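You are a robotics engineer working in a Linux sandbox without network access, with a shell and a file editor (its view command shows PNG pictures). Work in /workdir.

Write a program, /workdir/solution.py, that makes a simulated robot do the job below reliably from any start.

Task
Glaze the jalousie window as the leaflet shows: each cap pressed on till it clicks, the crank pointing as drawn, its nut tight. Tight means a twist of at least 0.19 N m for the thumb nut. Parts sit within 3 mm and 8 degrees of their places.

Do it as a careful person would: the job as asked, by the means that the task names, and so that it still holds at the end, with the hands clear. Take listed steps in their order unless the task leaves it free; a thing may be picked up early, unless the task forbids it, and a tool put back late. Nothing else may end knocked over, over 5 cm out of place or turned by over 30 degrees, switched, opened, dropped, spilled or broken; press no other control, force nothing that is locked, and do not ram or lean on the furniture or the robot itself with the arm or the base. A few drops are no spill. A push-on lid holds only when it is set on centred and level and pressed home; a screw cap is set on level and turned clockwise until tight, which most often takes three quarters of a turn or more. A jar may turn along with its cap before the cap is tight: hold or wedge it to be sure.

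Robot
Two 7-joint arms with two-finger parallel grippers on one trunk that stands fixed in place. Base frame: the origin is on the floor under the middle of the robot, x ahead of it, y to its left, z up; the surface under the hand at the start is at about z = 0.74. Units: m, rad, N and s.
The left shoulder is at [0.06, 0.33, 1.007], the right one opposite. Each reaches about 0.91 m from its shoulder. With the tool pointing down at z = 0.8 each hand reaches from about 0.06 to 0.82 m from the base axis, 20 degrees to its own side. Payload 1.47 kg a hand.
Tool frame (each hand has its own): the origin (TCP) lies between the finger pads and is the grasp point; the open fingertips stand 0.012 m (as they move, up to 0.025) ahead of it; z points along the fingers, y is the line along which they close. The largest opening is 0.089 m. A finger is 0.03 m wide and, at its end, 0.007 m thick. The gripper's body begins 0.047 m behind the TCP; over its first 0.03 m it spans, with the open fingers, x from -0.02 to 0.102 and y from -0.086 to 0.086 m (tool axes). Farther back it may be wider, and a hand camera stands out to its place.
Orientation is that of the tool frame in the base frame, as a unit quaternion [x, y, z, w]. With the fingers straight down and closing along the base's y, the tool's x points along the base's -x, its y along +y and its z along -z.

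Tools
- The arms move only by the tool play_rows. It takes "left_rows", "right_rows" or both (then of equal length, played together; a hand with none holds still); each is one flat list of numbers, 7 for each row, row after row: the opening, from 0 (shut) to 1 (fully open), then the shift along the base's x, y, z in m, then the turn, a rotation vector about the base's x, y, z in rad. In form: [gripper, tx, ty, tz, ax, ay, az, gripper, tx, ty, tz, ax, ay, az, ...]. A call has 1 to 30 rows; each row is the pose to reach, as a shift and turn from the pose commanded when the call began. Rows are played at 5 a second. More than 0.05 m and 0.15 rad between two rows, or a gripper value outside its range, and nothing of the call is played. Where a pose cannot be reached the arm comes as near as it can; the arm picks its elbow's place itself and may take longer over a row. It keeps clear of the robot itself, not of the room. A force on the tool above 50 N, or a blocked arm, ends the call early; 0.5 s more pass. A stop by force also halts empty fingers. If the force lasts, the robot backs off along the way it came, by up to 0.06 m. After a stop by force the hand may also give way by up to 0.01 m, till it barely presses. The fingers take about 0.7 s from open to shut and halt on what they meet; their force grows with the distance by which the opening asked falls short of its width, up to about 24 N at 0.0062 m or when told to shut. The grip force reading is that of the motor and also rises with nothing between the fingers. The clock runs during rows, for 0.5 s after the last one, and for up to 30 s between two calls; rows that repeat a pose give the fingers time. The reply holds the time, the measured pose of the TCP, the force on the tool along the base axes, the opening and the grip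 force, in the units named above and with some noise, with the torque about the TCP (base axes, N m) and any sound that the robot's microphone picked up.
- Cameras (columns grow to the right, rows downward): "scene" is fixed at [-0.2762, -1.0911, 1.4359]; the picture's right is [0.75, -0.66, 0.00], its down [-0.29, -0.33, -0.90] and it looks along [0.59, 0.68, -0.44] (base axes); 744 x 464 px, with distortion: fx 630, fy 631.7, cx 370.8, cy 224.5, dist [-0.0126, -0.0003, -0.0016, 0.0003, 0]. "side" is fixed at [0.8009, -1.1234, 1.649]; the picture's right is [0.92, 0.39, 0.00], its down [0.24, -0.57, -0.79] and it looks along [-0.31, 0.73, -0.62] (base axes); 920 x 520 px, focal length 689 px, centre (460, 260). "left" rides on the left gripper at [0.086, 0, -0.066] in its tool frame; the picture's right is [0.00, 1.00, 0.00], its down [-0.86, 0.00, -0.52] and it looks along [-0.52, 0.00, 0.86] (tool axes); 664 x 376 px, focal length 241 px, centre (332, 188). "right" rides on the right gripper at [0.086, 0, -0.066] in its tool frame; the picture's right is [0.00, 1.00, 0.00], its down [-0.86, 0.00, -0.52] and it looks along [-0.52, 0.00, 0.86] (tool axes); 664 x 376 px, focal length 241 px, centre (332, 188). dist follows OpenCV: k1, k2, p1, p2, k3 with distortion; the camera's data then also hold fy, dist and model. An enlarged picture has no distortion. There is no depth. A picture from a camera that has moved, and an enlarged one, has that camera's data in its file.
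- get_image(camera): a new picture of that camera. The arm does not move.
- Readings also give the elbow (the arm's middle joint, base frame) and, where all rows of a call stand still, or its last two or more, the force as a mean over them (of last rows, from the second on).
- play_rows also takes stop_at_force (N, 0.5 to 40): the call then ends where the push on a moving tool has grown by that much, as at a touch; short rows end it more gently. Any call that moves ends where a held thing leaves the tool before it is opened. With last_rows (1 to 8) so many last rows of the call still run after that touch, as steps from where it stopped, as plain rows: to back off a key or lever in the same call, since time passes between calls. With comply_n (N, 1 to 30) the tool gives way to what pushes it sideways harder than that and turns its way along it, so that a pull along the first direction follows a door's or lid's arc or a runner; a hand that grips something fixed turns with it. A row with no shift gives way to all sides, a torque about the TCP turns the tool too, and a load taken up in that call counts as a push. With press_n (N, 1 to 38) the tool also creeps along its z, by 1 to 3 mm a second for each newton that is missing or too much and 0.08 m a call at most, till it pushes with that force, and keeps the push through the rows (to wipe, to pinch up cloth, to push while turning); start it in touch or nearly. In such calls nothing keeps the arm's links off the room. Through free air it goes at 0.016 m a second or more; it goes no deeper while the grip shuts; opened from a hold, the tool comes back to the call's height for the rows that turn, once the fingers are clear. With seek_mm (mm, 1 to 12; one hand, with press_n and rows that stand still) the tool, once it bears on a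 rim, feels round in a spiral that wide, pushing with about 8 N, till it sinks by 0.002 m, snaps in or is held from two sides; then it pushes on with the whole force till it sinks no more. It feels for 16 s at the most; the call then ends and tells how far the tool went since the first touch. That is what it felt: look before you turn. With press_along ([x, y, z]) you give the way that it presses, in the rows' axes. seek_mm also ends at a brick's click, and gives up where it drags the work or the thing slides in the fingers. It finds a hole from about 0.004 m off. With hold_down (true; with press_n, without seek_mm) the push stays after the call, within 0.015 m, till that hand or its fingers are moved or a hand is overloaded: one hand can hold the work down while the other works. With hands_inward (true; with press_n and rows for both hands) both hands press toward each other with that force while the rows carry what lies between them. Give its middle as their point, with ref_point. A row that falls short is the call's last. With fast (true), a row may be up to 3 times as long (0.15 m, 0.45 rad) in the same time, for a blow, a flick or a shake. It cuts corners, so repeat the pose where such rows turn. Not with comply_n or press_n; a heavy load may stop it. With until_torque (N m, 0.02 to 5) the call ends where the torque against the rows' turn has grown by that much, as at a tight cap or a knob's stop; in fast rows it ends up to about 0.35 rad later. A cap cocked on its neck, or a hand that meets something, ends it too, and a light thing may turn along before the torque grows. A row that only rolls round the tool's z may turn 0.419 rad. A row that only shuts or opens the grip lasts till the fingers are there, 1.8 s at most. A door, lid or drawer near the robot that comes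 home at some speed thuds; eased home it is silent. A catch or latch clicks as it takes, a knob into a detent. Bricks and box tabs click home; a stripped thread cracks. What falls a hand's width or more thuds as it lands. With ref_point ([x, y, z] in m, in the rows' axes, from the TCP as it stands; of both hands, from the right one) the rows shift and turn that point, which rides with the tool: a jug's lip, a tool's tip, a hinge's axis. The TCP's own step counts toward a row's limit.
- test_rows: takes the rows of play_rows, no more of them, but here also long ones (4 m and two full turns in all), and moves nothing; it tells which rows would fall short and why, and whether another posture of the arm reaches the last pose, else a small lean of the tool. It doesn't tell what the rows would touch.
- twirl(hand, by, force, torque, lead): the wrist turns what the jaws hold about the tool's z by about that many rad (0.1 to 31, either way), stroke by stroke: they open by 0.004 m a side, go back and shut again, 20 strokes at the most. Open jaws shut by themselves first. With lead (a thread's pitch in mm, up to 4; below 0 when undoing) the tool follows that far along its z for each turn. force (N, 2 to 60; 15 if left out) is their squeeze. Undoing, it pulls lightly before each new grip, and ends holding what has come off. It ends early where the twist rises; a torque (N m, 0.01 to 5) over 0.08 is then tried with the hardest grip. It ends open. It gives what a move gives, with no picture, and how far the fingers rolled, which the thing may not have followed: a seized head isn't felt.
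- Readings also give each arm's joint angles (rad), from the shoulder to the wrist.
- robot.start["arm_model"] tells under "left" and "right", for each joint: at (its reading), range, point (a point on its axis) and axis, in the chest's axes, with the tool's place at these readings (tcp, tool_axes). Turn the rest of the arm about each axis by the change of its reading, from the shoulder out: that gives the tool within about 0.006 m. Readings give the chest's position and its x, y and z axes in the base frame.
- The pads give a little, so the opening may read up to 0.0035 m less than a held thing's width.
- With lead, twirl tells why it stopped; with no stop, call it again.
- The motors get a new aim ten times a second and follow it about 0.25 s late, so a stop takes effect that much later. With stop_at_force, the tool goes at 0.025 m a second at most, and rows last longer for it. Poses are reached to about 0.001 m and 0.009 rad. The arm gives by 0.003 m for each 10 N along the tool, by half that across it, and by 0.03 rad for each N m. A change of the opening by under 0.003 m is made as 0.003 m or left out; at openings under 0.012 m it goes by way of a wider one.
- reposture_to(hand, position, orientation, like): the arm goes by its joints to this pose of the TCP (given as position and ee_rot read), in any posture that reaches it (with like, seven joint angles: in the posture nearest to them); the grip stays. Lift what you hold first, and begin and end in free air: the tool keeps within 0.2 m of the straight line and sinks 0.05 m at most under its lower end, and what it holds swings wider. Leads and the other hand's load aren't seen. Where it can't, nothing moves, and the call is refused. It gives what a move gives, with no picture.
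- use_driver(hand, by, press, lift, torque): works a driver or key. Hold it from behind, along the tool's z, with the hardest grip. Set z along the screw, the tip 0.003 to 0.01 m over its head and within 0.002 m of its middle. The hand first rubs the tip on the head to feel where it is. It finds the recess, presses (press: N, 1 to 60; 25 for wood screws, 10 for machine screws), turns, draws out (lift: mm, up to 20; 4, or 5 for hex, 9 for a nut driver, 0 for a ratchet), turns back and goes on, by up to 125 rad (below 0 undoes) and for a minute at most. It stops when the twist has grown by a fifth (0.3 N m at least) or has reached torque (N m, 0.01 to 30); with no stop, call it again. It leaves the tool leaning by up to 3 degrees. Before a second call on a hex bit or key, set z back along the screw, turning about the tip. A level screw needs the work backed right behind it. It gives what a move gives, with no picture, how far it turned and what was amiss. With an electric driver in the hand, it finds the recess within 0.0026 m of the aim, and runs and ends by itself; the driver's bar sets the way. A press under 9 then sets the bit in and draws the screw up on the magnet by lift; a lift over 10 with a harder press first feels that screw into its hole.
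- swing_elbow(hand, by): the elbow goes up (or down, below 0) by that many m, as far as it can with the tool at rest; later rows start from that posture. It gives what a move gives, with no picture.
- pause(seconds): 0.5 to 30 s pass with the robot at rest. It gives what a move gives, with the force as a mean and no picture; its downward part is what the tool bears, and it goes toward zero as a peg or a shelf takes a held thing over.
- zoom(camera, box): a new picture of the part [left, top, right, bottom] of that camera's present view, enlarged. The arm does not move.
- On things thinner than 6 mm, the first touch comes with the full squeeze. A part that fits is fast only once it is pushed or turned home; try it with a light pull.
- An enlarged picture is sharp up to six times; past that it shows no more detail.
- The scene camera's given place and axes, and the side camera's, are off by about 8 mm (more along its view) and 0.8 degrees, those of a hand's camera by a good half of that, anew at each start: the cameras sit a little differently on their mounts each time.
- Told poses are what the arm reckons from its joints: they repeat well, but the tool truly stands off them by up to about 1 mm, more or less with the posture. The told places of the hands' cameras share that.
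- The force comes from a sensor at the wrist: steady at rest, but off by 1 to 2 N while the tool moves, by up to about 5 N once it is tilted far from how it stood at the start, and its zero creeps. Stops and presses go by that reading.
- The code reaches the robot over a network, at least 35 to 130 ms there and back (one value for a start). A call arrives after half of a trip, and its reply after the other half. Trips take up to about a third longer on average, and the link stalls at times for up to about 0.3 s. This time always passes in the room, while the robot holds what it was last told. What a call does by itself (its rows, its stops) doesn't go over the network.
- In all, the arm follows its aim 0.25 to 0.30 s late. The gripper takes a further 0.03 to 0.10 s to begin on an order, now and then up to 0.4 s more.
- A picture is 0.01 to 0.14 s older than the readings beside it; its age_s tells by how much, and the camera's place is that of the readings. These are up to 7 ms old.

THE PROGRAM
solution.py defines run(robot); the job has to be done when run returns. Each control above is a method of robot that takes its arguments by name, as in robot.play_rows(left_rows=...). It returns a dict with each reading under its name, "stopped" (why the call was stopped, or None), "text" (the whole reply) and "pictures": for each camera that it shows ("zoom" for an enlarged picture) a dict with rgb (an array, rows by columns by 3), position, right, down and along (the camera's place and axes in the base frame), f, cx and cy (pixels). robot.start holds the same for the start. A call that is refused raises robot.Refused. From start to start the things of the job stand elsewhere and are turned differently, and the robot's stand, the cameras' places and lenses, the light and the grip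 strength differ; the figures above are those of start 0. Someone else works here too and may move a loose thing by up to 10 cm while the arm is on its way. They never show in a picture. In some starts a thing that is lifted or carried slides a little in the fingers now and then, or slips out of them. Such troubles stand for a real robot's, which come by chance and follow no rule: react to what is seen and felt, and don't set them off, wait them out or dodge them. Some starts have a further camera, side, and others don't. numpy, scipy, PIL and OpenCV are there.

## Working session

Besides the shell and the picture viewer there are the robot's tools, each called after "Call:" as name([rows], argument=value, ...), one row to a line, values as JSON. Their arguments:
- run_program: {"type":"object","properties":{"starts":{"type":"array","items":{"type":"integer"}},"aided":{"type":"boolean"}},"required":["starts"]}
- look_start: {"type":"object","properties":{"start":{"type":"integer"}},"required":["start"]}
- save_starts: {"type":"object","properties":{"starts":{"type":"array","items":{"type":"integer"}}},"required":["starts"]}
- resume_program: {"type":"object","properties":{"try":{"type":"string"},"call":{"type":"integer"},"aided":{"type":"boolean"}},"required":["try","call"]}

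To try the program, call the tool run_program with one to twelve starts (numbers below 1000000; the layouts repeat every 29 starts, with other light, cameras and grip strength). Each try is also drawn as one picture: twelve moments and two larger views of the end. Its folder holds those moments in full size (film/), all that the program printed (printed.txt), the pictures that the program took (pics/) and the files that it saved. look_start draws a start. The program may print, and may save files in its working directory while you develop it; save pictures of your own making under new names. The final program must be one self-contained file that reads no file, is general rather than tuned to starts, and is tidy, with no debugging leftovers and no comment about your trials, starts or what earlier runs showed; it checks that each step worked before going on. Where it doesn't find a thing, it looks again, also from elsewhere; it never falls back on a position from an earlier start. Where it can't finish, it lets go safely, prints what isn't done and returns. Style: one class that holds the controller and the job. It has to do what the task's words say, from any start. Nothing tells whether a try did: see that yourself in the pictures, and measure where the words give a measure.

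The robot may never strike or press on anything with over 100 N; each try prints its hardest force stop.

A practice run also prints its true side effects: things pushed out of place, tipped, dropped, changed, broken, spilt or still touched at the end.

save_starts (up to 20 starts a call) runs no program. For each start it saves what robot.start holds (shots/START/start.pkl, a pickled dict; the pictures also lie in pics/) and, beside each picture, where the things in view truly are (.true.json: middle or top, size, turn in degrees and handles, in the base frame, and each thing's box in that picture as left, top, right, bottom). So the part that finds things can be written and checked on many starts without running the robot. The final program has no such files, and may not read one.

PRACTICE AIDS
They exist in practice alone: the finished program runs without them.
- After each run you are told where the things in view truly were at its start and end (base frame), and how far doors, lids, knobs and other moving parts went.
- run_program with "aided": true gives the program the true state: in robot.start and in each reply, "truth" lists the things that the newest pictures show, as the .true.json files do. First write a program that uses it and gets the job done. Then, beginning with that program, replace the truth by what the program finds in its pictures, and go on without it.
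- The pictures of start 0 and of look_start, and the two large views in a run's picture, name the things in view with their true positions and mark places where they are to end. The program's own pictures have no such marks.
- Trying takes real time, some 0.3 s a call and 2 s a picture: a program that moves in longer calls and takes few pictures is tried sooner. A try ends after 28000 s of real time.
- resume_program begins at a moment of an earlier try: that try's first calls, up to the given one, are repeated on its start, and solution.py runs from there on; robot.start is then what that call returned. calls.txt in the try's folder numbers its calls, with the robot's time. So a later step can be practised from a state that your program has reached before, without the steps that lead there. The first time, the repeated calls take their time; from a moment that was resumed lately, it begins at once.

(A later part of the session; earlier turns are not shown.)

Call:
run_program(starts=[4], aided=true)

```text
start 4: the program ran to its end; ended at 44 s after 65 calls; force stops 0; side effects: none; picture: runs/021_start4/film.png
truly, at the start (base frame, m): green slat middle [0.66, 0.47, 0.798], turned -93.0 degrees; green slat middle [0.656, 0.39, 0.798], turned -93.0 degrees; frosted slat middle [0.661, 0.51, 0.798], turned -93.0 degrees; frosted slat middle [0.658, 0.43, 0.798], turned -93.0 degrees; window crank middle [0.611, 0.045, 0.757], turned 28.0 degrees; clip cap middle [0.508, -0.305, 0.748], turned 171.0 degrees; clip cap middle [0.463, -0.381, 0.748], turned 136.0 degrees; clip cap middle [0.606, -0.18, 0.748], turned -83.0 degrees; clip cap middle [0.552, -0.081, 0.748], turned -101.0 degrees; clip cap middle [0.558, -0.239, 0.748],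 turned 145.0 degrees; clip cap middle [0.482, -0.172, 0.748], turned 81.0 degrees; clip cap middle [0.677, -0.358, 0.748], turned 73.0 degrees; clip cap middle [0.567, -0.468, 0.748], turned 87.0 degrees; thumb nut middle [0.666, -0.079, 0.747], turned 85.0 degrees
truly, at the end (base frame, m): green slat middle [0.66, 0.47, 0.798], turned -93.0 degrees; green slat middle [0.656, 0.39, 0.798], turned -93.0 degrees; frosted slat middle [0.661, 0.51, 0.798], turned -93.0 degrees; frosted slat middle [0.658, 0.43, 0.798], turned -93.0 degrees; window crank middle [0.611, 0.045, 0.757], turned 28.0 degrees; clip cap middle [0.508, -0.305, 0.748], turned 171.0 degrees; clip cap middle [0.463, -0.381, 0.748], turned 136.0 degrees; clip cap middle [0.606, -0.18, 0.748], turned -83.0 degrees; clip cap middle [0.552, -0.081, 0.748], turned -101.0 degrees; clip cap middle [0.558, -0.239, 0.748], turned 145.0 degrees; clip cap middle [0.482, -0.172, 0.748], turned 81.0 degrees; clip cap middle [0.677, -0.358, 0.748], turned 73.0 degrees; clip cap middle [0.567, -0.468, 0.748], turned 87.0 degrees; thumb nut middle [0.666, -0.079, 0.747], turned 85.0 degrees; leaflet middle [0.915, 0.139, 0.873], turned -95.0 degrees; slat holder middle [0.659, 0.45, 0.76], turned -93.0 degrees
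, in settle
    self.move(hand, goal, step=0.025)
    ~~~~~~~~~^^^^^^^^^^^^^^^^^^^^^^^^
  File "solution.py", line 786, in move
    raise Trouble(f"the {hand} hand did not get through: {self.reading['stopped'] or 'out of reach'}")
<run_path>.Trouble: the right hand did not get through: out of reach

real 54
```

```bash
cd /workdir; ./lg | sed -n '/== survey/,$p'
```

```text
== survey: call 61 t=40 real=50
nut 0 (np.float64(0.0), np.float64(0.0)) [665.5 -79.7 738.5 0. 0. -0. ]
 truth thumb nut [0.666, -0.079, 0.747] yaw 85.0 tilt 0 [0.74, 0.754]
before [664.9 -78.5 738.5 -0. 0. -0. ] 0.43814627057613603
Traceback (most recent call last):
 File "solution.py", line 1512, in run
 try: f(robot)
 ~^^^^^^^
 File "solution.py", line 1545, in run
 g.settle(h,raised(tool,.008));g.feel(h,raised(tool,-.004),2,.0015);T=g.tool(h);print(mm(inverse(tool)@T))
 ~~~~~~~~^^^^^^^^^^^^^^^^^^^^^
 File "solution.py", line 792, in settle
 self.move(hand, goal, step=0.025)
 ~~~~~~~~~^^^^^^^^^^^^^^^^^^^^^^^^
 File "solution.py", line 786, in move
 raise Trouble(f"the {hand} hand did not get through: {self.reading['stopped'] or 'out of reach'}")
<run_path>.Trouble: the right hand did not get through: out of reach
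```

```bash
cd /workdir; ls; wc -l src/*.py hooks.py; cat mk.sh full.py; cat src/a_geom.py src/b_parts.py
```

```text
K.pkl
dev.py
dim.pkl
e1.py
e2.py
e3.py
e4.py
e5.py
fing.pkl
fitdim.py
fitfing.py
fitparts.py
full.py
hooks.py
k.pkl
lg
lib0.py
log.txt
mk.sh
mont.py
off.py
old
pics
runs
shots
sm
solution.py
src
start0
t1.py
t2.py
t3.py
t4.py
t5.py
tri.py
truth.py
v
vis0.py
  151 src/a_geom.py
  146 src/b_parts.py
  149 src/c_fit.py
  157 src/d_find.py
   79 src/d_plan.py
  270 src/e_ctrl.py
  506 src/f_job.py
   71 hooks.py
 1529 total
#!/bin/bash
cd /workdir; cat src/[a-f]_*.py hooks.py $1 > solution.py; python3 -c "exec(open('/workdir/solution.py').read())" && wc -l solution.py
@guarded
def run(robot):
    Glazier(Spy(robot)).glaze()
"""Glazes a jalousie window: slats, clip caps, crank and thumb nut, in the leaflet's order.

Everything is found by fitting solid models of the parts to the edges in the hand cameras' pictures.
The window frame also serves as the target on which both cameras are calibrated.
"""
from functools import lru_cache, partial
from itertools import product
from types import SimpleNamespace as Record

import cv2
import numpy as np
from scipy.spatial.transform import Rotation

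DEG = np.pi / 180
UP = np.array([0.0, 0.0, 1.0])


# ---------------------------------------------------------------- poses (4 x 4 matrices)

def turn(x=0.0, y=0.0, z=0.0):
    return cv2.Rodrigues(np.array([x, y, z], float))[0]


def pose(position=(0, 0, 0), axes=np.eye(3)):
    result = np.eye(4)
    result[:3, :3], result[:3, 3] = axes, position
    return result


def shift(x=0.0, y=0.0, z=0.0):
    return pose((x, y, z))


def flat(x, y, z, yaw):
    return pose((x, y, z), turn(z=yaw))


def twist(six):
    return pose(six[:3], turn(*six[3:]))


def inverse(frame):
    return pose(-frame[:3, :3].T @ frame[:3, 3], frame[:3, :3].T)


def apply(frame, points):
    return np.asarray(points) @ frame[:3, :3].T + frame[:3, 3]


def yaw_of(frame):
    return np.arctan2(frame[1, 0], frame[0, 0])


def lean_of(frame):
    return np.arccos(min(1.0, abs(frame[2, 2])))


def wrap(angle, period=2 * np.pi):
    return (angle + period / 2) % period - period / 2


def unit(vectors):
    return vectors / np.maximum(np.linalg.norm(vectors, axis=-1, keepdims=True), 1e-12)


def rotation_between(start, goal):
    return Rotation.from_matrix(goal[:3, :3] @ start[:3, :3].T).as_rotvec()


def distance(one, other):
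    return np.linalg.norm(one[:3, 3] - other[:3, 3])


def raised(frame, by):
    return shift(z=by) @ frame


# ---------------------------------------------------------------- solid models

def loft(bottom, top):
    """The convex solid between two rings of corners."""
    bottom, top = np.array(bottom, float), np.array(top, float)
    middle = np.vstack([bottom, top]).mean(0)
    normals = np.vstack([np.cross(np.roll(bottom, -1, 0) - bottom, top - bottom),
                         np.cross(bottom[1] - bottom[0], bottom[2] - bottom[1]),
                         np.cross(top[1] - top[0], top[2] - top[1])])
    anchors = np.vstack([bottom, bottom[0], top[0]])
    normals = unit(normals) * np.sign(((anchors - middle) * normals).sum(1))[:, None]
    return Record(bottom=bottom, top=top, normals=normals, offsets=(normals * anchors).sum(1))


def rectangle(xs, ys, z):
    return [(xs[0], ys[0], z), (xs[1], ys[0], z), (xs[1], ys[1], z), (xs[0], ys[1], z)]


def circle(x, y, z, radius, corners=16, phase=0.0):
    angles = phase + 2 * np.pi * np.arange(corners) / corners
    return np.c_[x + radius * np.cos(angles), y + radius * np.sin(angles), np.full(corners, z)]


def block(xs, ys, zs):
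    return loft(rectangle(xs, ys, zs[0]), rectangle(xs, ys, zs[1]))


def rod(x, y, zs, radius, corners=16, phase=0.0):
    return loft(circle(x, y, zs[0], radius, corners, phase), circle(x, y, zs[1], radius, corners, phase))


def moved(frame, solids):
    return [loft(apply(frame, s.bottom), apply(frame, s.top)) for s in solids]


def depth_outside(solid, points):
    """How far each point lies outside the solid's faces (below zero inside it)."""
    return (points @ solid.normals.T - solid.offsets).max(-1)


def model(solids, spacing, lines=(), most=24):
    """Samples along the edges of solids, and along further lines (ring, normal) drawn on them."""
    edges = []
    for index, s in enumerate(solids):
        n = len(s.bottom)
        for i in range(n):
            j = (i + 1) % n
            edges += [(s.bottom[i], s.bottom[j], s.normals[i], s.normals[n], index),
                      (s.top[i], s.top[j], s.normals[i], s.normals[n + 1], index),
                      (s.bottom[j], s.top[j], s.normals[i], s.normals[j], index)]
    for ring, normal in lines:
        edges += [(a, b, normal, normal, -1) for a, b in zip(ring, np.roll(ring, -1, 0))]
    rows = []
    for a, b, left, right, index in edges:
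        length = np.linalg.norm(b - a)
        count = min(most, int(length / spacing + 0.7))
        rows += [[*(a + (b - a) * (k + 0.5) / count), *(b - a) / length, *left, *right, index] for k in range(count)]
    rows = np.array(rows)
    for index, s in enumerate(solids):
        rows = rows[(depth_outside(s, rows[:, :3]) > 1e-4) | np.isin(rows[:, 12], (index, -1))]
    left, right = rows[:, 6:9], rows[:, 9:12]
    return Record(solids=solids, points=rows[:, :3], tangents=rows[:, 3:6], left=left, right=right,
                  crease=((left * right).sum(1) < 0.6) | (rows[:, 12] < 0))


def blocked(points, eye, solids):
    """Which of the points have a solid between them and the eye."""
    hit = np.zeros(len(points), bool)
    for s in solids:
        at_point = points @ s.normals.T - s.offsets + 1.5e-4
        rate = s.normals @ eye - s.offsets + 1.5e-4 - at_point
        crossing = -at_point / np.where(abs(rate) < 1e-12, 1e-12, rate)
        hit |= np.where(rate < 0, crossing, 0).max(1, initial=0) < np.where(rate >= 0, crossing, 1).min(1, initial=1)
    return hit


# ---------------------------------------------------------------- the hand

FINGERS_DOWN = np.diag([-1.0, 1.0, -1.0])
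CAMERA_MOUNT = pose((0.0864, 0.0, -0.0662), Rotation.from_matrix(
    [[0, -0.8562, -0.5167], [1, 0, 0], [0, -0.5167, 0.8562]]).as_matrix())
CAMERA_SLANT = 31.1 * DEG
WIDEST = 0.0889
SIDE = {"left": 1, "right": -1}
OTHER = {"left": "right", "right": "left"}
ARM_STRETCH = 0.640


def tip_of(opening):
    """How far the fingertips stand ahead of the TCP."""
    return 0.0115 + np.sqrt(0.055 ** 2 - (opening / 2 - 0.009) ** 2) - 0.042


def finger_solids(opening, grow=0.0):
    """Boxes round the fingers and their links, in the tool frame."""
    tip, face, solids = tip_of(opening), opening / 2, []
    swing = np.arcsin((face - 0.009) / 0.055)
    for s in (-1, 1):
        for half, inner, outer, back, front in ((0.016, 0.0, 0.007, 0.041, 0.0), (0.008, 0.007, 0.014, 0.041, 0.008),
                                                (0.018, 0.003, 0.019, 0.054, 0.038)):
            solids.append(block((-half - grow, half + grow), (s * (face + inner - grow), s * (face + outer + grow)),
                                (tip - back - grow, tip - front + grow)))
        solids.append(loft(rectangle((-0.018 - grow, 0.018 + grow), (s * 0.012, s * 0.06), -0.076),
                           rectangle((-0.018 - grow, 0.018 + grow), (s * (face + 0.003 - grow), s * (face + 0.02 + grow)),
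                                     tip - 0.046)))
        knuckle = [(0.035, -0.1), (0.035 + 0.058 * np.sin(swing + 0.47), -0.09 + 0.058 * np.cos(swing + 0.47)),
                   (0.035 + 0.063 * np.sin(swing + 0.08), -0.09 + 0.063 * np.cos(swing + 0.08)), (face + 0.014, tip - 0.04)]
        solids.append(loft(*[[(x, s * (y + grow), z + grow) for y, z in knuckle] for x in (-0.009 - grow, 0.009 + grow)]))
    return solids


HAND_BODY = [loft(rectangle((-0.023, 0.023), (-0.053, 0.053), -0.046), rectangle((-0.039, 0.039), (-0.053, 0.053), -0.145)),
             block((-0.058, -0.025), (-0.025, 0.025), (-0.125, -0.079)), block((0.068, 0.112), (-0.016, 0.016), (-0.105, -0.056)),
             block((0.03, 0.09), (-0.008, 0.008), (-0.13, -0.085)), block((-0.04, 0.04), (-0.054, 0.054), (-0.18, -0.145)),
             loft(rectangle((-0.04, 0.04), (-0.04, 0.04), -0.18), rectangle((-0.1, 0.1), (-0.1, 0.1), -0.23)),
             block((-0.1, 0.1), (-0.1, 0.1), (-0.29, -0.23))]


def finger_model(opening):
    """The pads, plates and ribs of both fingers, on which the camera's mount is calibrated."""
    tip, solids = tip_of(opening), []
    for s, (half, back, front, radius, inner, outer) in product((-1, 1), (
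            (0.0147, 0.0387, 0.0008, 0.0029, 0.00014, 0.00205), (0.01616, 0.03976, 0.0002, 0.003, 0.00205, 0.00704),
            (0.00803, 0.05, 0.0073, 0.0072, 0.00704, 0.01406))):
        corners = rectangle((radius - half, half - radius), (tip - back + radius, tip - front - radius), 0)
        ring = np.vstack([circle(x, z, 0, radius, 8, np.pi + k * np.pi / 2)[:3] for k, (x, z, _) in enumerate(corners)])
        solids.append(loft(*[ring[:, (0, 2, 1)] + (0, s * (opening / 2 + y), 0) for y in (inner, outer)]))
    return model(solids, 0.0015)


def link_solids(opening):
    """What hides the fingers' roots from the camera."""
    tip, wide = tip_of(opening), (-0.0185, 0.0185)
    return [block((-0.03, 0.03), (-0.1, 0.1), (-0.1, tip - 0.05)),
            *(loft(rectangle(wide, (s * 0.012, s * 0.028), -0.076),
                   rectangle(wide, (s * (opening / 2 + 0.003), s * (opening / 2 + 0.019)), tip - 0.048)) for s in (-1, 1))]


def upright(heading, pitch=0.0):
    """Tool axes with the camera's side toward heading and the fingers pitched toward that side."""
    return turn(z=heading - np.pi) @ turn(y=pitch) @ FINGERS_DOWN


def lean_and_spin(axes):
    """Splits tool axes into a lean from the vertical (rotation vector) and a spin about the vertical."""
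    swing = np.cross(-UP, axes[:, 2])
    lean = unit(swing) * np.arctan2(np.linalg.norm(swing), -axes[2, 2])
    return lean, yaw_of(turn(*-lean) @ axes @ FINGERS_DOWN)


# ---------------------------------------------------------------- the parts

TABLE, TRAVEL_HEIGHT = 0.74, 0.185
WANTED = {"cap": 8, "crank": 1, "nut": 1}
FRAME_HALF = (0.132, 0.220)
SLOTS = 0.1653 - 0.0891 * np.arange(4)
CLIP_X, CLIP_TOP = 0.106, 0.1216
SPINDLE = np.array([-0.1051, -0.1801])
COLLAR_TOP, HEXAGON_TOP, SPINDLE_TOP = 0.0551, 0.063, 0.0808


def clip_solids(side, y):
    """One U channel with its chamfered mouth."""
    lip, back, walls = CLIP_TOP - 0.004, (side * 0.111, side * 0.1141), (side * 0.098, side * 0.111)
    across = (y - 0.0065, y + 0.0065)
    solids = [block(back, across, (0.006, lip)),
              loft(rectangle(back, across, lip), rectangle((side * 0.1126, side * 0.1138), across, CLIP_TOP))]
    for s in (-1, 1):
        wall, rim = (y + s * 0.0035, y + s * 0.0065), (y + s * 0.005, y + s * 0.0063)
        solids += [block(walls, wall, (0.006, lip)), loft(rectangle(walls, wall, lip), rectangle(walls, rim, CLIP_TOP))]
    return solids


def bar_solids():
    solids = [block((-0.116, 0.116), (-0.220, -0.2003), (0, 0.0443)), block((-0.116, 0.116), (0.2055, 0.220), (0, 0.0443))]
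    for s in (-1, 1):
        solids += [block((s * 0.116, s * 0.132), (-0.220, 0.220), (0, 0.0443)),
                   block((s * 0.1138, s * 0.1166), (-0.167, 0.180), (0.049, 0.058))]
    return solids


def spindle_solids():
    x, y = SPINDLE
    return [rod(x, y, (0.048, COLLAR_TOP), 0.012, 24), rod(x, y, (COLLAR_TOP, HEXAGON_TOP), 0.0052, 6),
            rod(x, y, (HEXAGON_TOP, SPINDLE_TOP - 0.0015), 0.003),
            loft(circle(x, y, SPINDLE_TOP - 0.0015, 0.003), circle(x, y, SPINDLE_TOP, 0.002))]


def crank_model():
    arm = np.vstack([circle(0, 0, 0, 0.012, 24, 86 * DEG)[:13], circle(0.062, 0, 0, 0.008, 16, -86 * DEG)[:9]])
    knob = [rod(0.062, 0, (0.012, 0.0178), 0.0055), rod(0.062, 0, (0.018, 0.0325), 0.0074)]
    return model([loft(arm, arm + 0.012 * UP), *knob], 0.0018, [(circle(0, 0, 0.012, 0.0056, 6, np.pi / 6), UP)])


FRAME = model(bar_solids() + spindle_solids() + [s for side in (-1, 1) for y in SLOTS for s in clip_solids(side, y)],
              0.008, most=40)
FRAME_BULK = [*bar_solids(), *spindle_solids()[:3],
              block(SPINDLE[0] + np.array([-0.017, 0.017]), SPINDLE[1] + np.array([-0.017, 0.017]), (0, 0.048)),
              *(block((s * 0.098, s * 0.1141), (y - 0.0065, y + 0.0065), (0, CLIP_TOP)) for s in (-1, 1) for y in SLOTS),
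              *(block((s * 0.132, s * 0.153), (y - 0.013, y + 0.013), (0, 0.006)) for s in (-1, 1) for y in (-0.087, 0.14))]
LEAFLET = [block((0.01 * k, 0.195), (-0.225, 0.225), (0, 0.019 * (k + 1))) for k in range(14)]
HOLDER = block((-0.095, 0.095), (-0.085, 0.085), (0, 0.04))
HOLDER_SLOTS = np.array([-0.06, -0.02, 0.02, 0.06])
SLAT_REST, SLAT_HEIGHT, CAP_HEIGHT = 0.008, 0.1, 0.0168

# Each part has its origin in the middle of its underside (the crank's under its hole) and x along its length.
SHAPES = {"slat": model([block((-0.11, 0.11), (-0.003, 0.003), (0, SLAT_HEIGHT))], 0.001, most=30),
          "cap": model([loft(rectangle((-0.0115, 0.0115), (-0.01, 0.01), 0),
                             rectangle((-0.0111, 0.0111), (-0.00965, 0.00965), CAP_HEIGHT))], 0.0015),
          "crank": crank_model(),
          "nut": model([rod(0, 0, (0.005, 0.0132), 0.0124, 24)], 0.0018, [(circle(0, 0, 0.0138, 0.0034, 12), UP)])}
CLIPS = {side: model(clip_solids(side, 0), 0.001, most=16) for side in (-1, 1)}
STEM = model(spindle_solids(), 0.001)

# The leaflet: the slats' colours from the left, the far caps before the near ones, and where the crank points.
SLAT_COLOURS = ("green", "green", "frosted", "frosted")
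CAP_SIDES = (1, -1)
CRANK_YAW = -30 * DEG
SLAT_SEAT, CAP_SEAT, CRANK_SEAT, NUT_SEAT = 0.014, 0.114, 0.0565, 0.0688
THREAD_PITCH, NUT_TIGHT, NUT_AIM = 0.001, 0.19, 0.24
```

```bash
cd /workdir; cat src/c_fit.py src/d_find.py
```

```text
# ---------------------------------------------------------------- pictures and edge fits

def make_view(picture, mount_error, opening=None):
    """A picture with its camera; mount_error is the calibrated correction of the camera's place."""
    told = pose(picture["position"],
                Rotation.from_matrix(np.c_[picture["right"], picture["down"], picture["along"]]).as_matrix())
    rgb = np.asarray(picture["rgb"])
    tool = told @ inverse(CAMERA_MOUNT)
    return Record(rgb=rgb, smooth=cv2.GaussianBlur(np.sqrt(255.0 * rgb.astype(np.float32)), (0, 0), 0.8),
                  told=told, camera=told @ twist(mount_error), tool=tool, f=picture["f"],
                  centre=np.array([picture["cx"], picture["cy"]]) - 0.5, opening=opening,
                  screens=[] if opening is None else moved(tool, finger_solids(opening, 0.003)))


def project(view, points, camera=None):
    local = apply(inverse(view.camera if camera is None else camera), points)
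    return local[..., :2] / np.maximum(local[..., 2:], 1e-3) * view.f + view.centre


def on_level(view, pixels, z):
    """Where the rays through these pixels meet the level z."""
    slopes = (np.asarray(pixels, float) - view.centre) / view.f
    rays = np.concatenate([slopes, np.ones_like(slopes[..., :1])], -1) @ view.camera[:3, :3].T
    return view.camera[:3, 3] + rays * (z - view.camera[2, 3]) / np.minimum(rays[..., 2:], -1e-3)


def in_picture(view, pixels, margin=4):
    return ((pixels > margin) & (pixels < np.array(view.rgb.shape[1::-1]) - 1 - margin)).all(-1)


def visible(view, shape, place, screens=()):
    """The indices of the edge samples that show in the picture."""
    eye = apply(inverse(place), view.camera[:3, 3])
    sight = unit(eye - shape.points)
    left, right = (sight * shape.left).sum(1), (sight * shape.right).sum(1)
    seen = (left * right < 0) | (shape.crease & (np.minimum(left, right) > 0))
    index = np.flatnonzero(seen & in_picture(view, project(view, apply(place, shape.points))))
    index = index[~blocked(shape.points[index], eye, shape.solids)]
    return index[~blocked(apply(place, shape.points[index]), view.camera[:3, 3], [*view.screens, *screens])]


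def edge_probe(view, shape, place, reach, screens=()):
    """Scans across each visible edge, reach metres to both sides, and keeps the contrast along the scan."""
    index = visible(view, shape, place, screens)
    if len(index) < 3:
        return None
    points = apply(place, shape.points[index])
    pixels = project(view, points)
    along = unit(project(view, points + 1e-4 * shape.tangents[index] @ place[:3, :3].T) - pixels)
    across = np.c_[-along[:, 1], along[:, 0]]
    scale = view.f / apply(inverse(view.camera), points)[:, 2]
    half = int(2 * np.clip(reach * np.median(scale), 2.5, 60)) + 2
    steps = np.arange(-half, half + 1) / 2
    colours = 0
    for side in (-2, -1, 0, 1, 2):
        at = (pixels[:, None] + across[:, None] * steps[:, None] + side * along[:, None]).astype(np.float32)
        colours = colours + cv2.remap(view.smooth, at[..., 0], at[..., 1], cv2.INTER_LINEAR,
                                      borderMode=cv2.BORDER_REPLICATE) / 5
    contrast = np.linalg.norm(colours[:, 2:] - colours[:, :-2], axis=2)
    before, here, after = contrast[:, :-2], contrast[:, 1:-1], contrast[:, 2:]
    floor = max(1.5, 2.5 * np.percentile(contrast, 25))
    strength = np.where((here >= before) & (here > after), np.clip(here - floor, 0, None), 0)
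    offsets = steps[2:-2] + 0.25 * np.clip((after - before) / np.maximum(2 * here - before - after, 1e-6), -1, 1)
    best = np.argsort(-strength, axis=1)[:, :6]
    strength = np.take_along_axis(strength, best, 1)
    return Record(view=view, index=index, points=shape.points[index], pixels=pixels, across=across, scale=scale,
                  offsets=np.take_along_axis(offsets, best, 1), strength=strength / (strength + 4))


def edge_shift(probe, place, camera=None):
    """How many pixels each sample lies across its edge from where it was probed."""
    return ((project(probe.view, apply(place, probe.points), camera) - probe.pixels) * probe.across).sum(1)


def solve(shifts_at, probes, values, sigmas, reach, tries=None):
    """Robust Gauss-Newton fit of values, which sigmas tie to zero, to the probed edges; starts at the best of tries."""
    offsets, strength, scale = (np.concatenate([getattr(p, name) for p in probes]) for name in ("offsets", "strength", "scale"))
    values, sigmas = np.array(values, float), np.maximum(sigmas, 1e-6)
    base = np.concatenate(shifts_at(values))
    slopes = np.array([np.concatenate(shifts_at(values + 1e-5 * e)) - base for e in np.eye(len(values))]).T / 1e-5

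    def match(step, tolerance):
        spread = np.maximum(tolerance * scale, 0.6)
        miss = (base + slopes @ step)[:, None] - offsets
        merit = strength / (1 + (miss / spread[:, None]) ** 2) ** 2
        return miss[np.arange(len(miss)), merit.argmax(1)], spread, merit.max(1)

    step = np.zeros(len(values))
    if tries is not None:
        reach /= 2
        step = max(tries, key=lambda t: match(t, reach / 3)[2].sum())
    for tolerance in np.repeat([reach / 3, reach / 5], 4):
        miss, spread, merit = match(step, tolerance)
        weight = 0.2 * merit / spread ** 2
        normal = slopes.T @ (slopes * weight[:, None]) + np.diag(sigmas ** -2)
        step = step - np.linalg.solve(normal, slopes.T @ (weight * miss) + (values + step) / sigmas ** 2)
    return values + step, merit.mean()


def grid(sigmas, count):
    """Tries that span the given ranges in count steps each."""
    return np.array(list(product(*[np.linspace(-s, s, count) if s else [0.0] for s in sigmas])))


def fit(views, shape, place, sigmas, reaches, screens=(), tries=None, pivot=None):
    """Shifts and turns place about pivot till the shape's edges lie on those in the pictures.

    Returns the place, its merit (0 to 1) and the number of edge samples in sight.
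    """
    pivot = place if pivot is None else pivot
    rest, values = inverse(pivot) @ place, np.zeros(6)
    for reach in reaches:
        probes = [p for p in (edge_probe(v, shape, pivot @ twist(values) @ rest, reach, screens) for v in views) if p]
        if not probes:
            return Record(place=place, merit=0.0, seen=0)
        values, merit = solve(lambda x: [edge_shift(p, pivot @ twist(x) @ rest) for p in probes],
                              probes, values, sigmas, reach, tries)
        tries = None
    return Record(place=pivot @ twist(values) @ rest, merit=merit, seen=sum(len(p.points) for p in probes))


def calibrate(finger_views, frame_views=(), frame=np.eye(4), mount_error=None):
    """The error of a camera's mount and the frame's place, from pictures of its own fingers and of the frame."""
    views, values = [*finger_views, *frame_views], np.zeros(12 + 6 * len(frame_views))
    sigmas = [0.005, 0.005, 0.008, 0.01, 0.01, 0.01, 0.005, 0.005, 0.002, 0, 0, 0.02,
              *[0.0005, 0.0005, 0.0005, 0.001, 0.001, 0.001] * len(frame_views)]
    reaches, tries = (0.008, 0.003, 0.002, 0.001), grid([0.007, 0.007, 0.016] + [0] * 9, 13)
    if mount_error is not None:
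        values[:6], reaches, tries = mount_error, (0.003, 0.002, 0.0012, 0.001), None

    def arranged(x):
        """For each picture, the place of what it shows and that of the camera."""
        return ([(v.tool, v.told @ twist(x[:6])) for v in finger_views]
                + [(frame @ twist(x[6:12]), v.told @ twist(x[:6]) @ twist(slack))
                   for v, slack in zip(frame_views, x[12:].reshape(-1, 6))])

    for view in finger_views:
        view.screens = moved(view.tool, link_solids(view.opening))
    shapes = [(finger_model(v.opening), 1) for v in finger_views] + [(FRAME, 2.5)] * len(frame_views)
    for reach in reaches:
        probes = []
        for view, (shape, factor), (place, view.camera) in zip(views, shapes, arranged(values)):
            probes.append(edge_probe(view, shape, place, factor * reach))
        values, merit = solve(lambda x: [edge_shift(p, *a) for p, a in zip(probes, arranged(x)) if p],
                              [p for p in probes if p], values, sigmas, reach, tries)
        tries = None
    return Record(mount_error=values[:6], frame=frame @ twist(values[6:12]), merit=merit)


# ---------------------------------------------------------------- finding things

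CELL = 0.002
CHART = np.mgrid[0.1:1.15:CELL, -0.9:0.9:CELL].transpose(1, 2, 0)


def chart(view, image, z):
    """The image as seen from straight above, for things at the level z; zero outside the picture."""
    pixels = project(view, np.dstack([CHART, np.full(CHART.shape[:2], z)])).astype(np.float32)
    return cv2.remap(image.astype(np.float32), pixels[..., 0], pixels[..., 1], cv2.INTER_LINEAR)


def outline(view, solids, grow=0):
    """The pixels that the solids cover."""
    mask = np.zeros(view.rgb.shape[:2], np.uint8)
    for s in solids:
        corners = np.clip(project(view, np.vstack([s.bottom, s.top])), -2e4, 2e4)
        cv2.fillConvexPoly(mask, cv2.convexHull(np.round(corners).astype(np.int32)), 1)
    return cv2.dilate(mask, np.ones((2 * grow + 1, 2 * grow + 1), np.uint8)) > 0


def greyness(view):
    """0 on the table, in light or shade, and 1 on grey, black and white things."""
    blue = cv2.GaussianBlur(np.log((view.rgb[..., 2] + 3.0) / (view.rgb[..., 0] + 3.0)), (0, 0), 0.7)
    bare = (blue < -0.5) & (view.rgb[..., 0] > 90)
    table = np.median(blue[bare]) if bare.any() else -1.0
    return np.clip((1 - blue / table - 0.15) / 0.4, 0, 1)


def contrast_template(inside, around):
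    return inside / inside.sum() - around / around.sum()


def search(plan, template, radius, yaws, z, allowed=True):
    """The flat pose and the score of the template's best match on a chart."""
    x, y = np.mgrid[-int(radius / CELL):int(radius / CELL) + 1, -int(radius / CELL):int(radius / CELL) + 1] * CELL
    best = Record(merit=-np.inf)
    for yaw in yaws:
        kernel = template(x * np.cos(yaw) + y * np.sin(yaw), y * np.cos(yaw) - x * np.sin(yaw))
        scores = cv2.filter2D(plan, -1, kernel.astype(np.float32), borderType=cv2.BORDER_CONSTANT) * allowed
        if scores.max() > best.merit:
            best = Record(place=flat(*CHART[np.unravel_index(scores.argmax(), scores.shape)], z, yaw), merit=scores.max())
    return best


def zone(origin, xs, ys):
    """The chart's cells within these ranges of origin's axes."""
    x, y = ((CHART - origin[:2, 3]) @ origin[:2, :2]).transpose(2, 0, 1)
    return (x > xs[0]) & (x < xs[1]) & (y > ys[0]) & (y < ys[1])


def find_frame(views, table):
    """The frame's place, roughly: a grey ring on the table."""
    def ring(x, y):
        off = np.maximum(abs(x) - 0.124, abs(y) - 0.211)
        return contrast_template(abs(off) < 0.008, abs(abs(off) - 0.022) < 0.008)

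    plan = sum(chart(v, greyness(v) * (v.rgb.max(2) > 50), table + 0.0443) for v in views) / len(views)
    return search(plan, ring, 0.3, np.arange(-20, 21, 2) * DEG, table)


def find_leaflet(view, frame):
    """The middle of the leaflet's foot: the near edge of a white board behind the frame."""
    def foot(x, y):
        board = (x > 0) & (x < 0.016)
        return (contrast_template(board & (abs(y) < 0.21), (x < 0) & (x > -0.016) & (abs(y) < 0.21))
                + contrast_template(board & (abs(abs(y) - 0.19) < 0.02), board & (abs(abs(y) - 0.23) < 0.02))) / 2

    white = greyness(view) * (view.rgb.max(2) > 90) * ~outline(view, moved(frame, FRAME_BULK), 2)
    return search(chart(view, white, frame[2, 3]), foot, 0.26, yaw_of(frame) + np.arange(-20, 21, 1.5) * DEG, frame[2, 3],
                  zone(frame, (0.15, 0.45), (-0.25, 0.25)))


def find_holder(view, frame, offsets):
    """The holder's place, from the slats that stand at these offsets in it."""
    def tops(x, y):
        off = np.min([abs(y - offset) for offset in offsets], 0)
        edges = (off < 0.0045) & (abs(x) < 0.11)
        return contrast_template(edges, (abs(x) < 0.14) & (off < 0.012) & ~edges)

    bulk = moved(frame, FRAME_BULK)
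    slope = np.linalg.norm(np.concatenate([cv2.Sobel(view.smooth, -1, *axis) for axis in ((1, 0), (0, 1))], 2), axis=2) / 8
    slope = slope / (slope + 8) * ~outline(view, [*bulk, *view.screens], 2)
    rough = search(chart(view, slope, frame[2, 3] + SLAT_REST + SLAT_HEIGHT), tops, 0.17, np.arange(-70, 70, 2.5) * DEG,
                   frame[2, 3], zone(frame, (-0.2, 0.3), (0.2, 0.65))).place
    row = model([s for y in offsets for s in moved(shift(0, y, SLAT_REST), SHAPES["slat"].solids)], 0.0015, most=20)
    return max((fit([view], row, rough @ shift(x, y), [0.01, 0.005, 0.0005, 0, 0, 0.03], (0.008, 0.004, 0.002),
                    [*bulk, *moved(rough @ shift(x, y), [HOLDER])], grid([0.006, 0.004, 0, 0, 0, 0.025], 5))
                for x, y in product((-0.012, 0, 0.012), (-0.04, 0, 0.04))), key=lambda f: f.merit)


def slat_colour(view, place):
    """Green or frosted, by the slat's top face."""
    pixels = project(view, apply(place, [(x, 0, SLAT_HEIGHT) for x in np.linspace(-0.09, 0.09, 19)]))
    u, v = np.round(pixels[in_picture(view, pixels)]).astype(int).T
    red, green, _ = np.median(view.rgb[v, u], 0)
    return "green" if green > 1.1 * red else "frosted"


def table_top(view, table):
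    """The chart's cells that lie on the table as far as this picture shows it."""
    bare = chart(view, (greyness(view) == 0) & (view.rgb[..., 0] > 110), table) > 0.5
    count, labels, stats, _ = cv2.connectedComponentsWithStats(cv2.erode(bare.astype(np.uint8), np.ones((9, 9))))
    top = np.zeros(bare.shape, np.uint8)
    wide = np.isin(labels, 1 + np.flatnonzero(stats[1:, cv2.CC_STAT_AREA] > 2500))
    if wide.any():
        cv2.fillConvexPoly(top, cv2.convexHull(cv2.findNonZero(wide.astype(np.uint8))), 1)
    return top > 0


def spot_parts(view, table, hidden):
    """Rough places of small parts on the table, outside the hidden pixels: a list of (kind, places to try)."""
    def disc(plan, radius):
        n = int(radius / CELL)
        kernel = (np.hypot(*np.mgrid[-n:n + 1, -n:n + 1]) <= radius / CELL).astype(np.float32)
        return cv2.filter2D(plan, -1, kernel / kernel.sum())

    clear = chart(view, ~hidden, table + 0.013) * table_top(view, table)
    grey = chart(view, greyness(view), table + 0.013) * clear
    light = chart(view, np.log(view.rgb[..., 0] + 10.0), table + 0.013)
    spots = []
    count, labels = cv2.connectedComponents((disc(grey, 0.0045) > 0.6).astype(np.uint8))
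    for label in range(1, count):
        cells = CHART[labels == label]
        middle = cells.mean(0)
        axis = np.linalg.eigh((cells - middle).T @ (cells - middle))[1][:, 1]
        if 0.05 < np.ptp(cells @ axis) < 0.14:
            spots.append(("crank", [flat(*middle + way * (((cells - middle) @ way).min() + 0.011), table,
                                         np.arctan2(way[1], way[0])) for way in (axis, -axis)]))
    ring = (abs(np.hypot(*np.mgrid[-4:5, -4:5]) - 3.6) < 0.6).astype(np.uint8)
    holes = (cv2.erode(light, ring) - disc(light, 0.002)) * (disc(clear, 0.005) > 0.95) * (disc(grey, 0.012) < 0.3)
    for kind, scores, least, most in (("nut", holes, 0.15, 2), ("cap", disc(grey, 0.0125), 0.45, 14)):
        for _ in range(most):
            cell = np.unravel_index(scores.argmax(), scores.shape)
            if scores[cell] < least:
                break
            spots.append((kind, [flat(*CHART[cell], table, k * 30 * DEG) for k in range(6 if kind == "cap" else 1)]))
            scores = scores * (np.linalg.norm(CHART - CHART[cell], axis=2) > 0.02)
    return spots


def fit_lying(view, kind, place, screens, reach=0.008):
    """Fits a part that lies on the table, from a rough place."""
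    spin = {"cap": 0.3, "crank": 0.15, "nut": 0.0}[kind]
    return fit([view], SHAPES[kind], place, [0.01, 0.01, 0.0004, 0, 0, spin], (reach, 0.003, 0.002, 0.0012), screens,
               grid([0.8 * reach, 0.8 * reach, 0, 0, 0, 0.6 * spin], 7))


def is_part(view, kind, found, screens):
    """Whether a fit is good, mostly in sight, and has the part's colour."""
    pixels = outline(view, moved(found.place, SHAPES[kind].solids)) & ~outline(view, [*screens, *view.screens])
    if found.seen < 0.6 * len(visible(Record(**{**vars(view), "screens": []}), SHAPES[kind], found.place)) or not pixels.any():
        return False
    found.grey = greyness(view)[pixels].mean()
    return found.merit > 0.27 and (found.grey < 0.2 if kind == "nut" else found.grey > 0.3)
```

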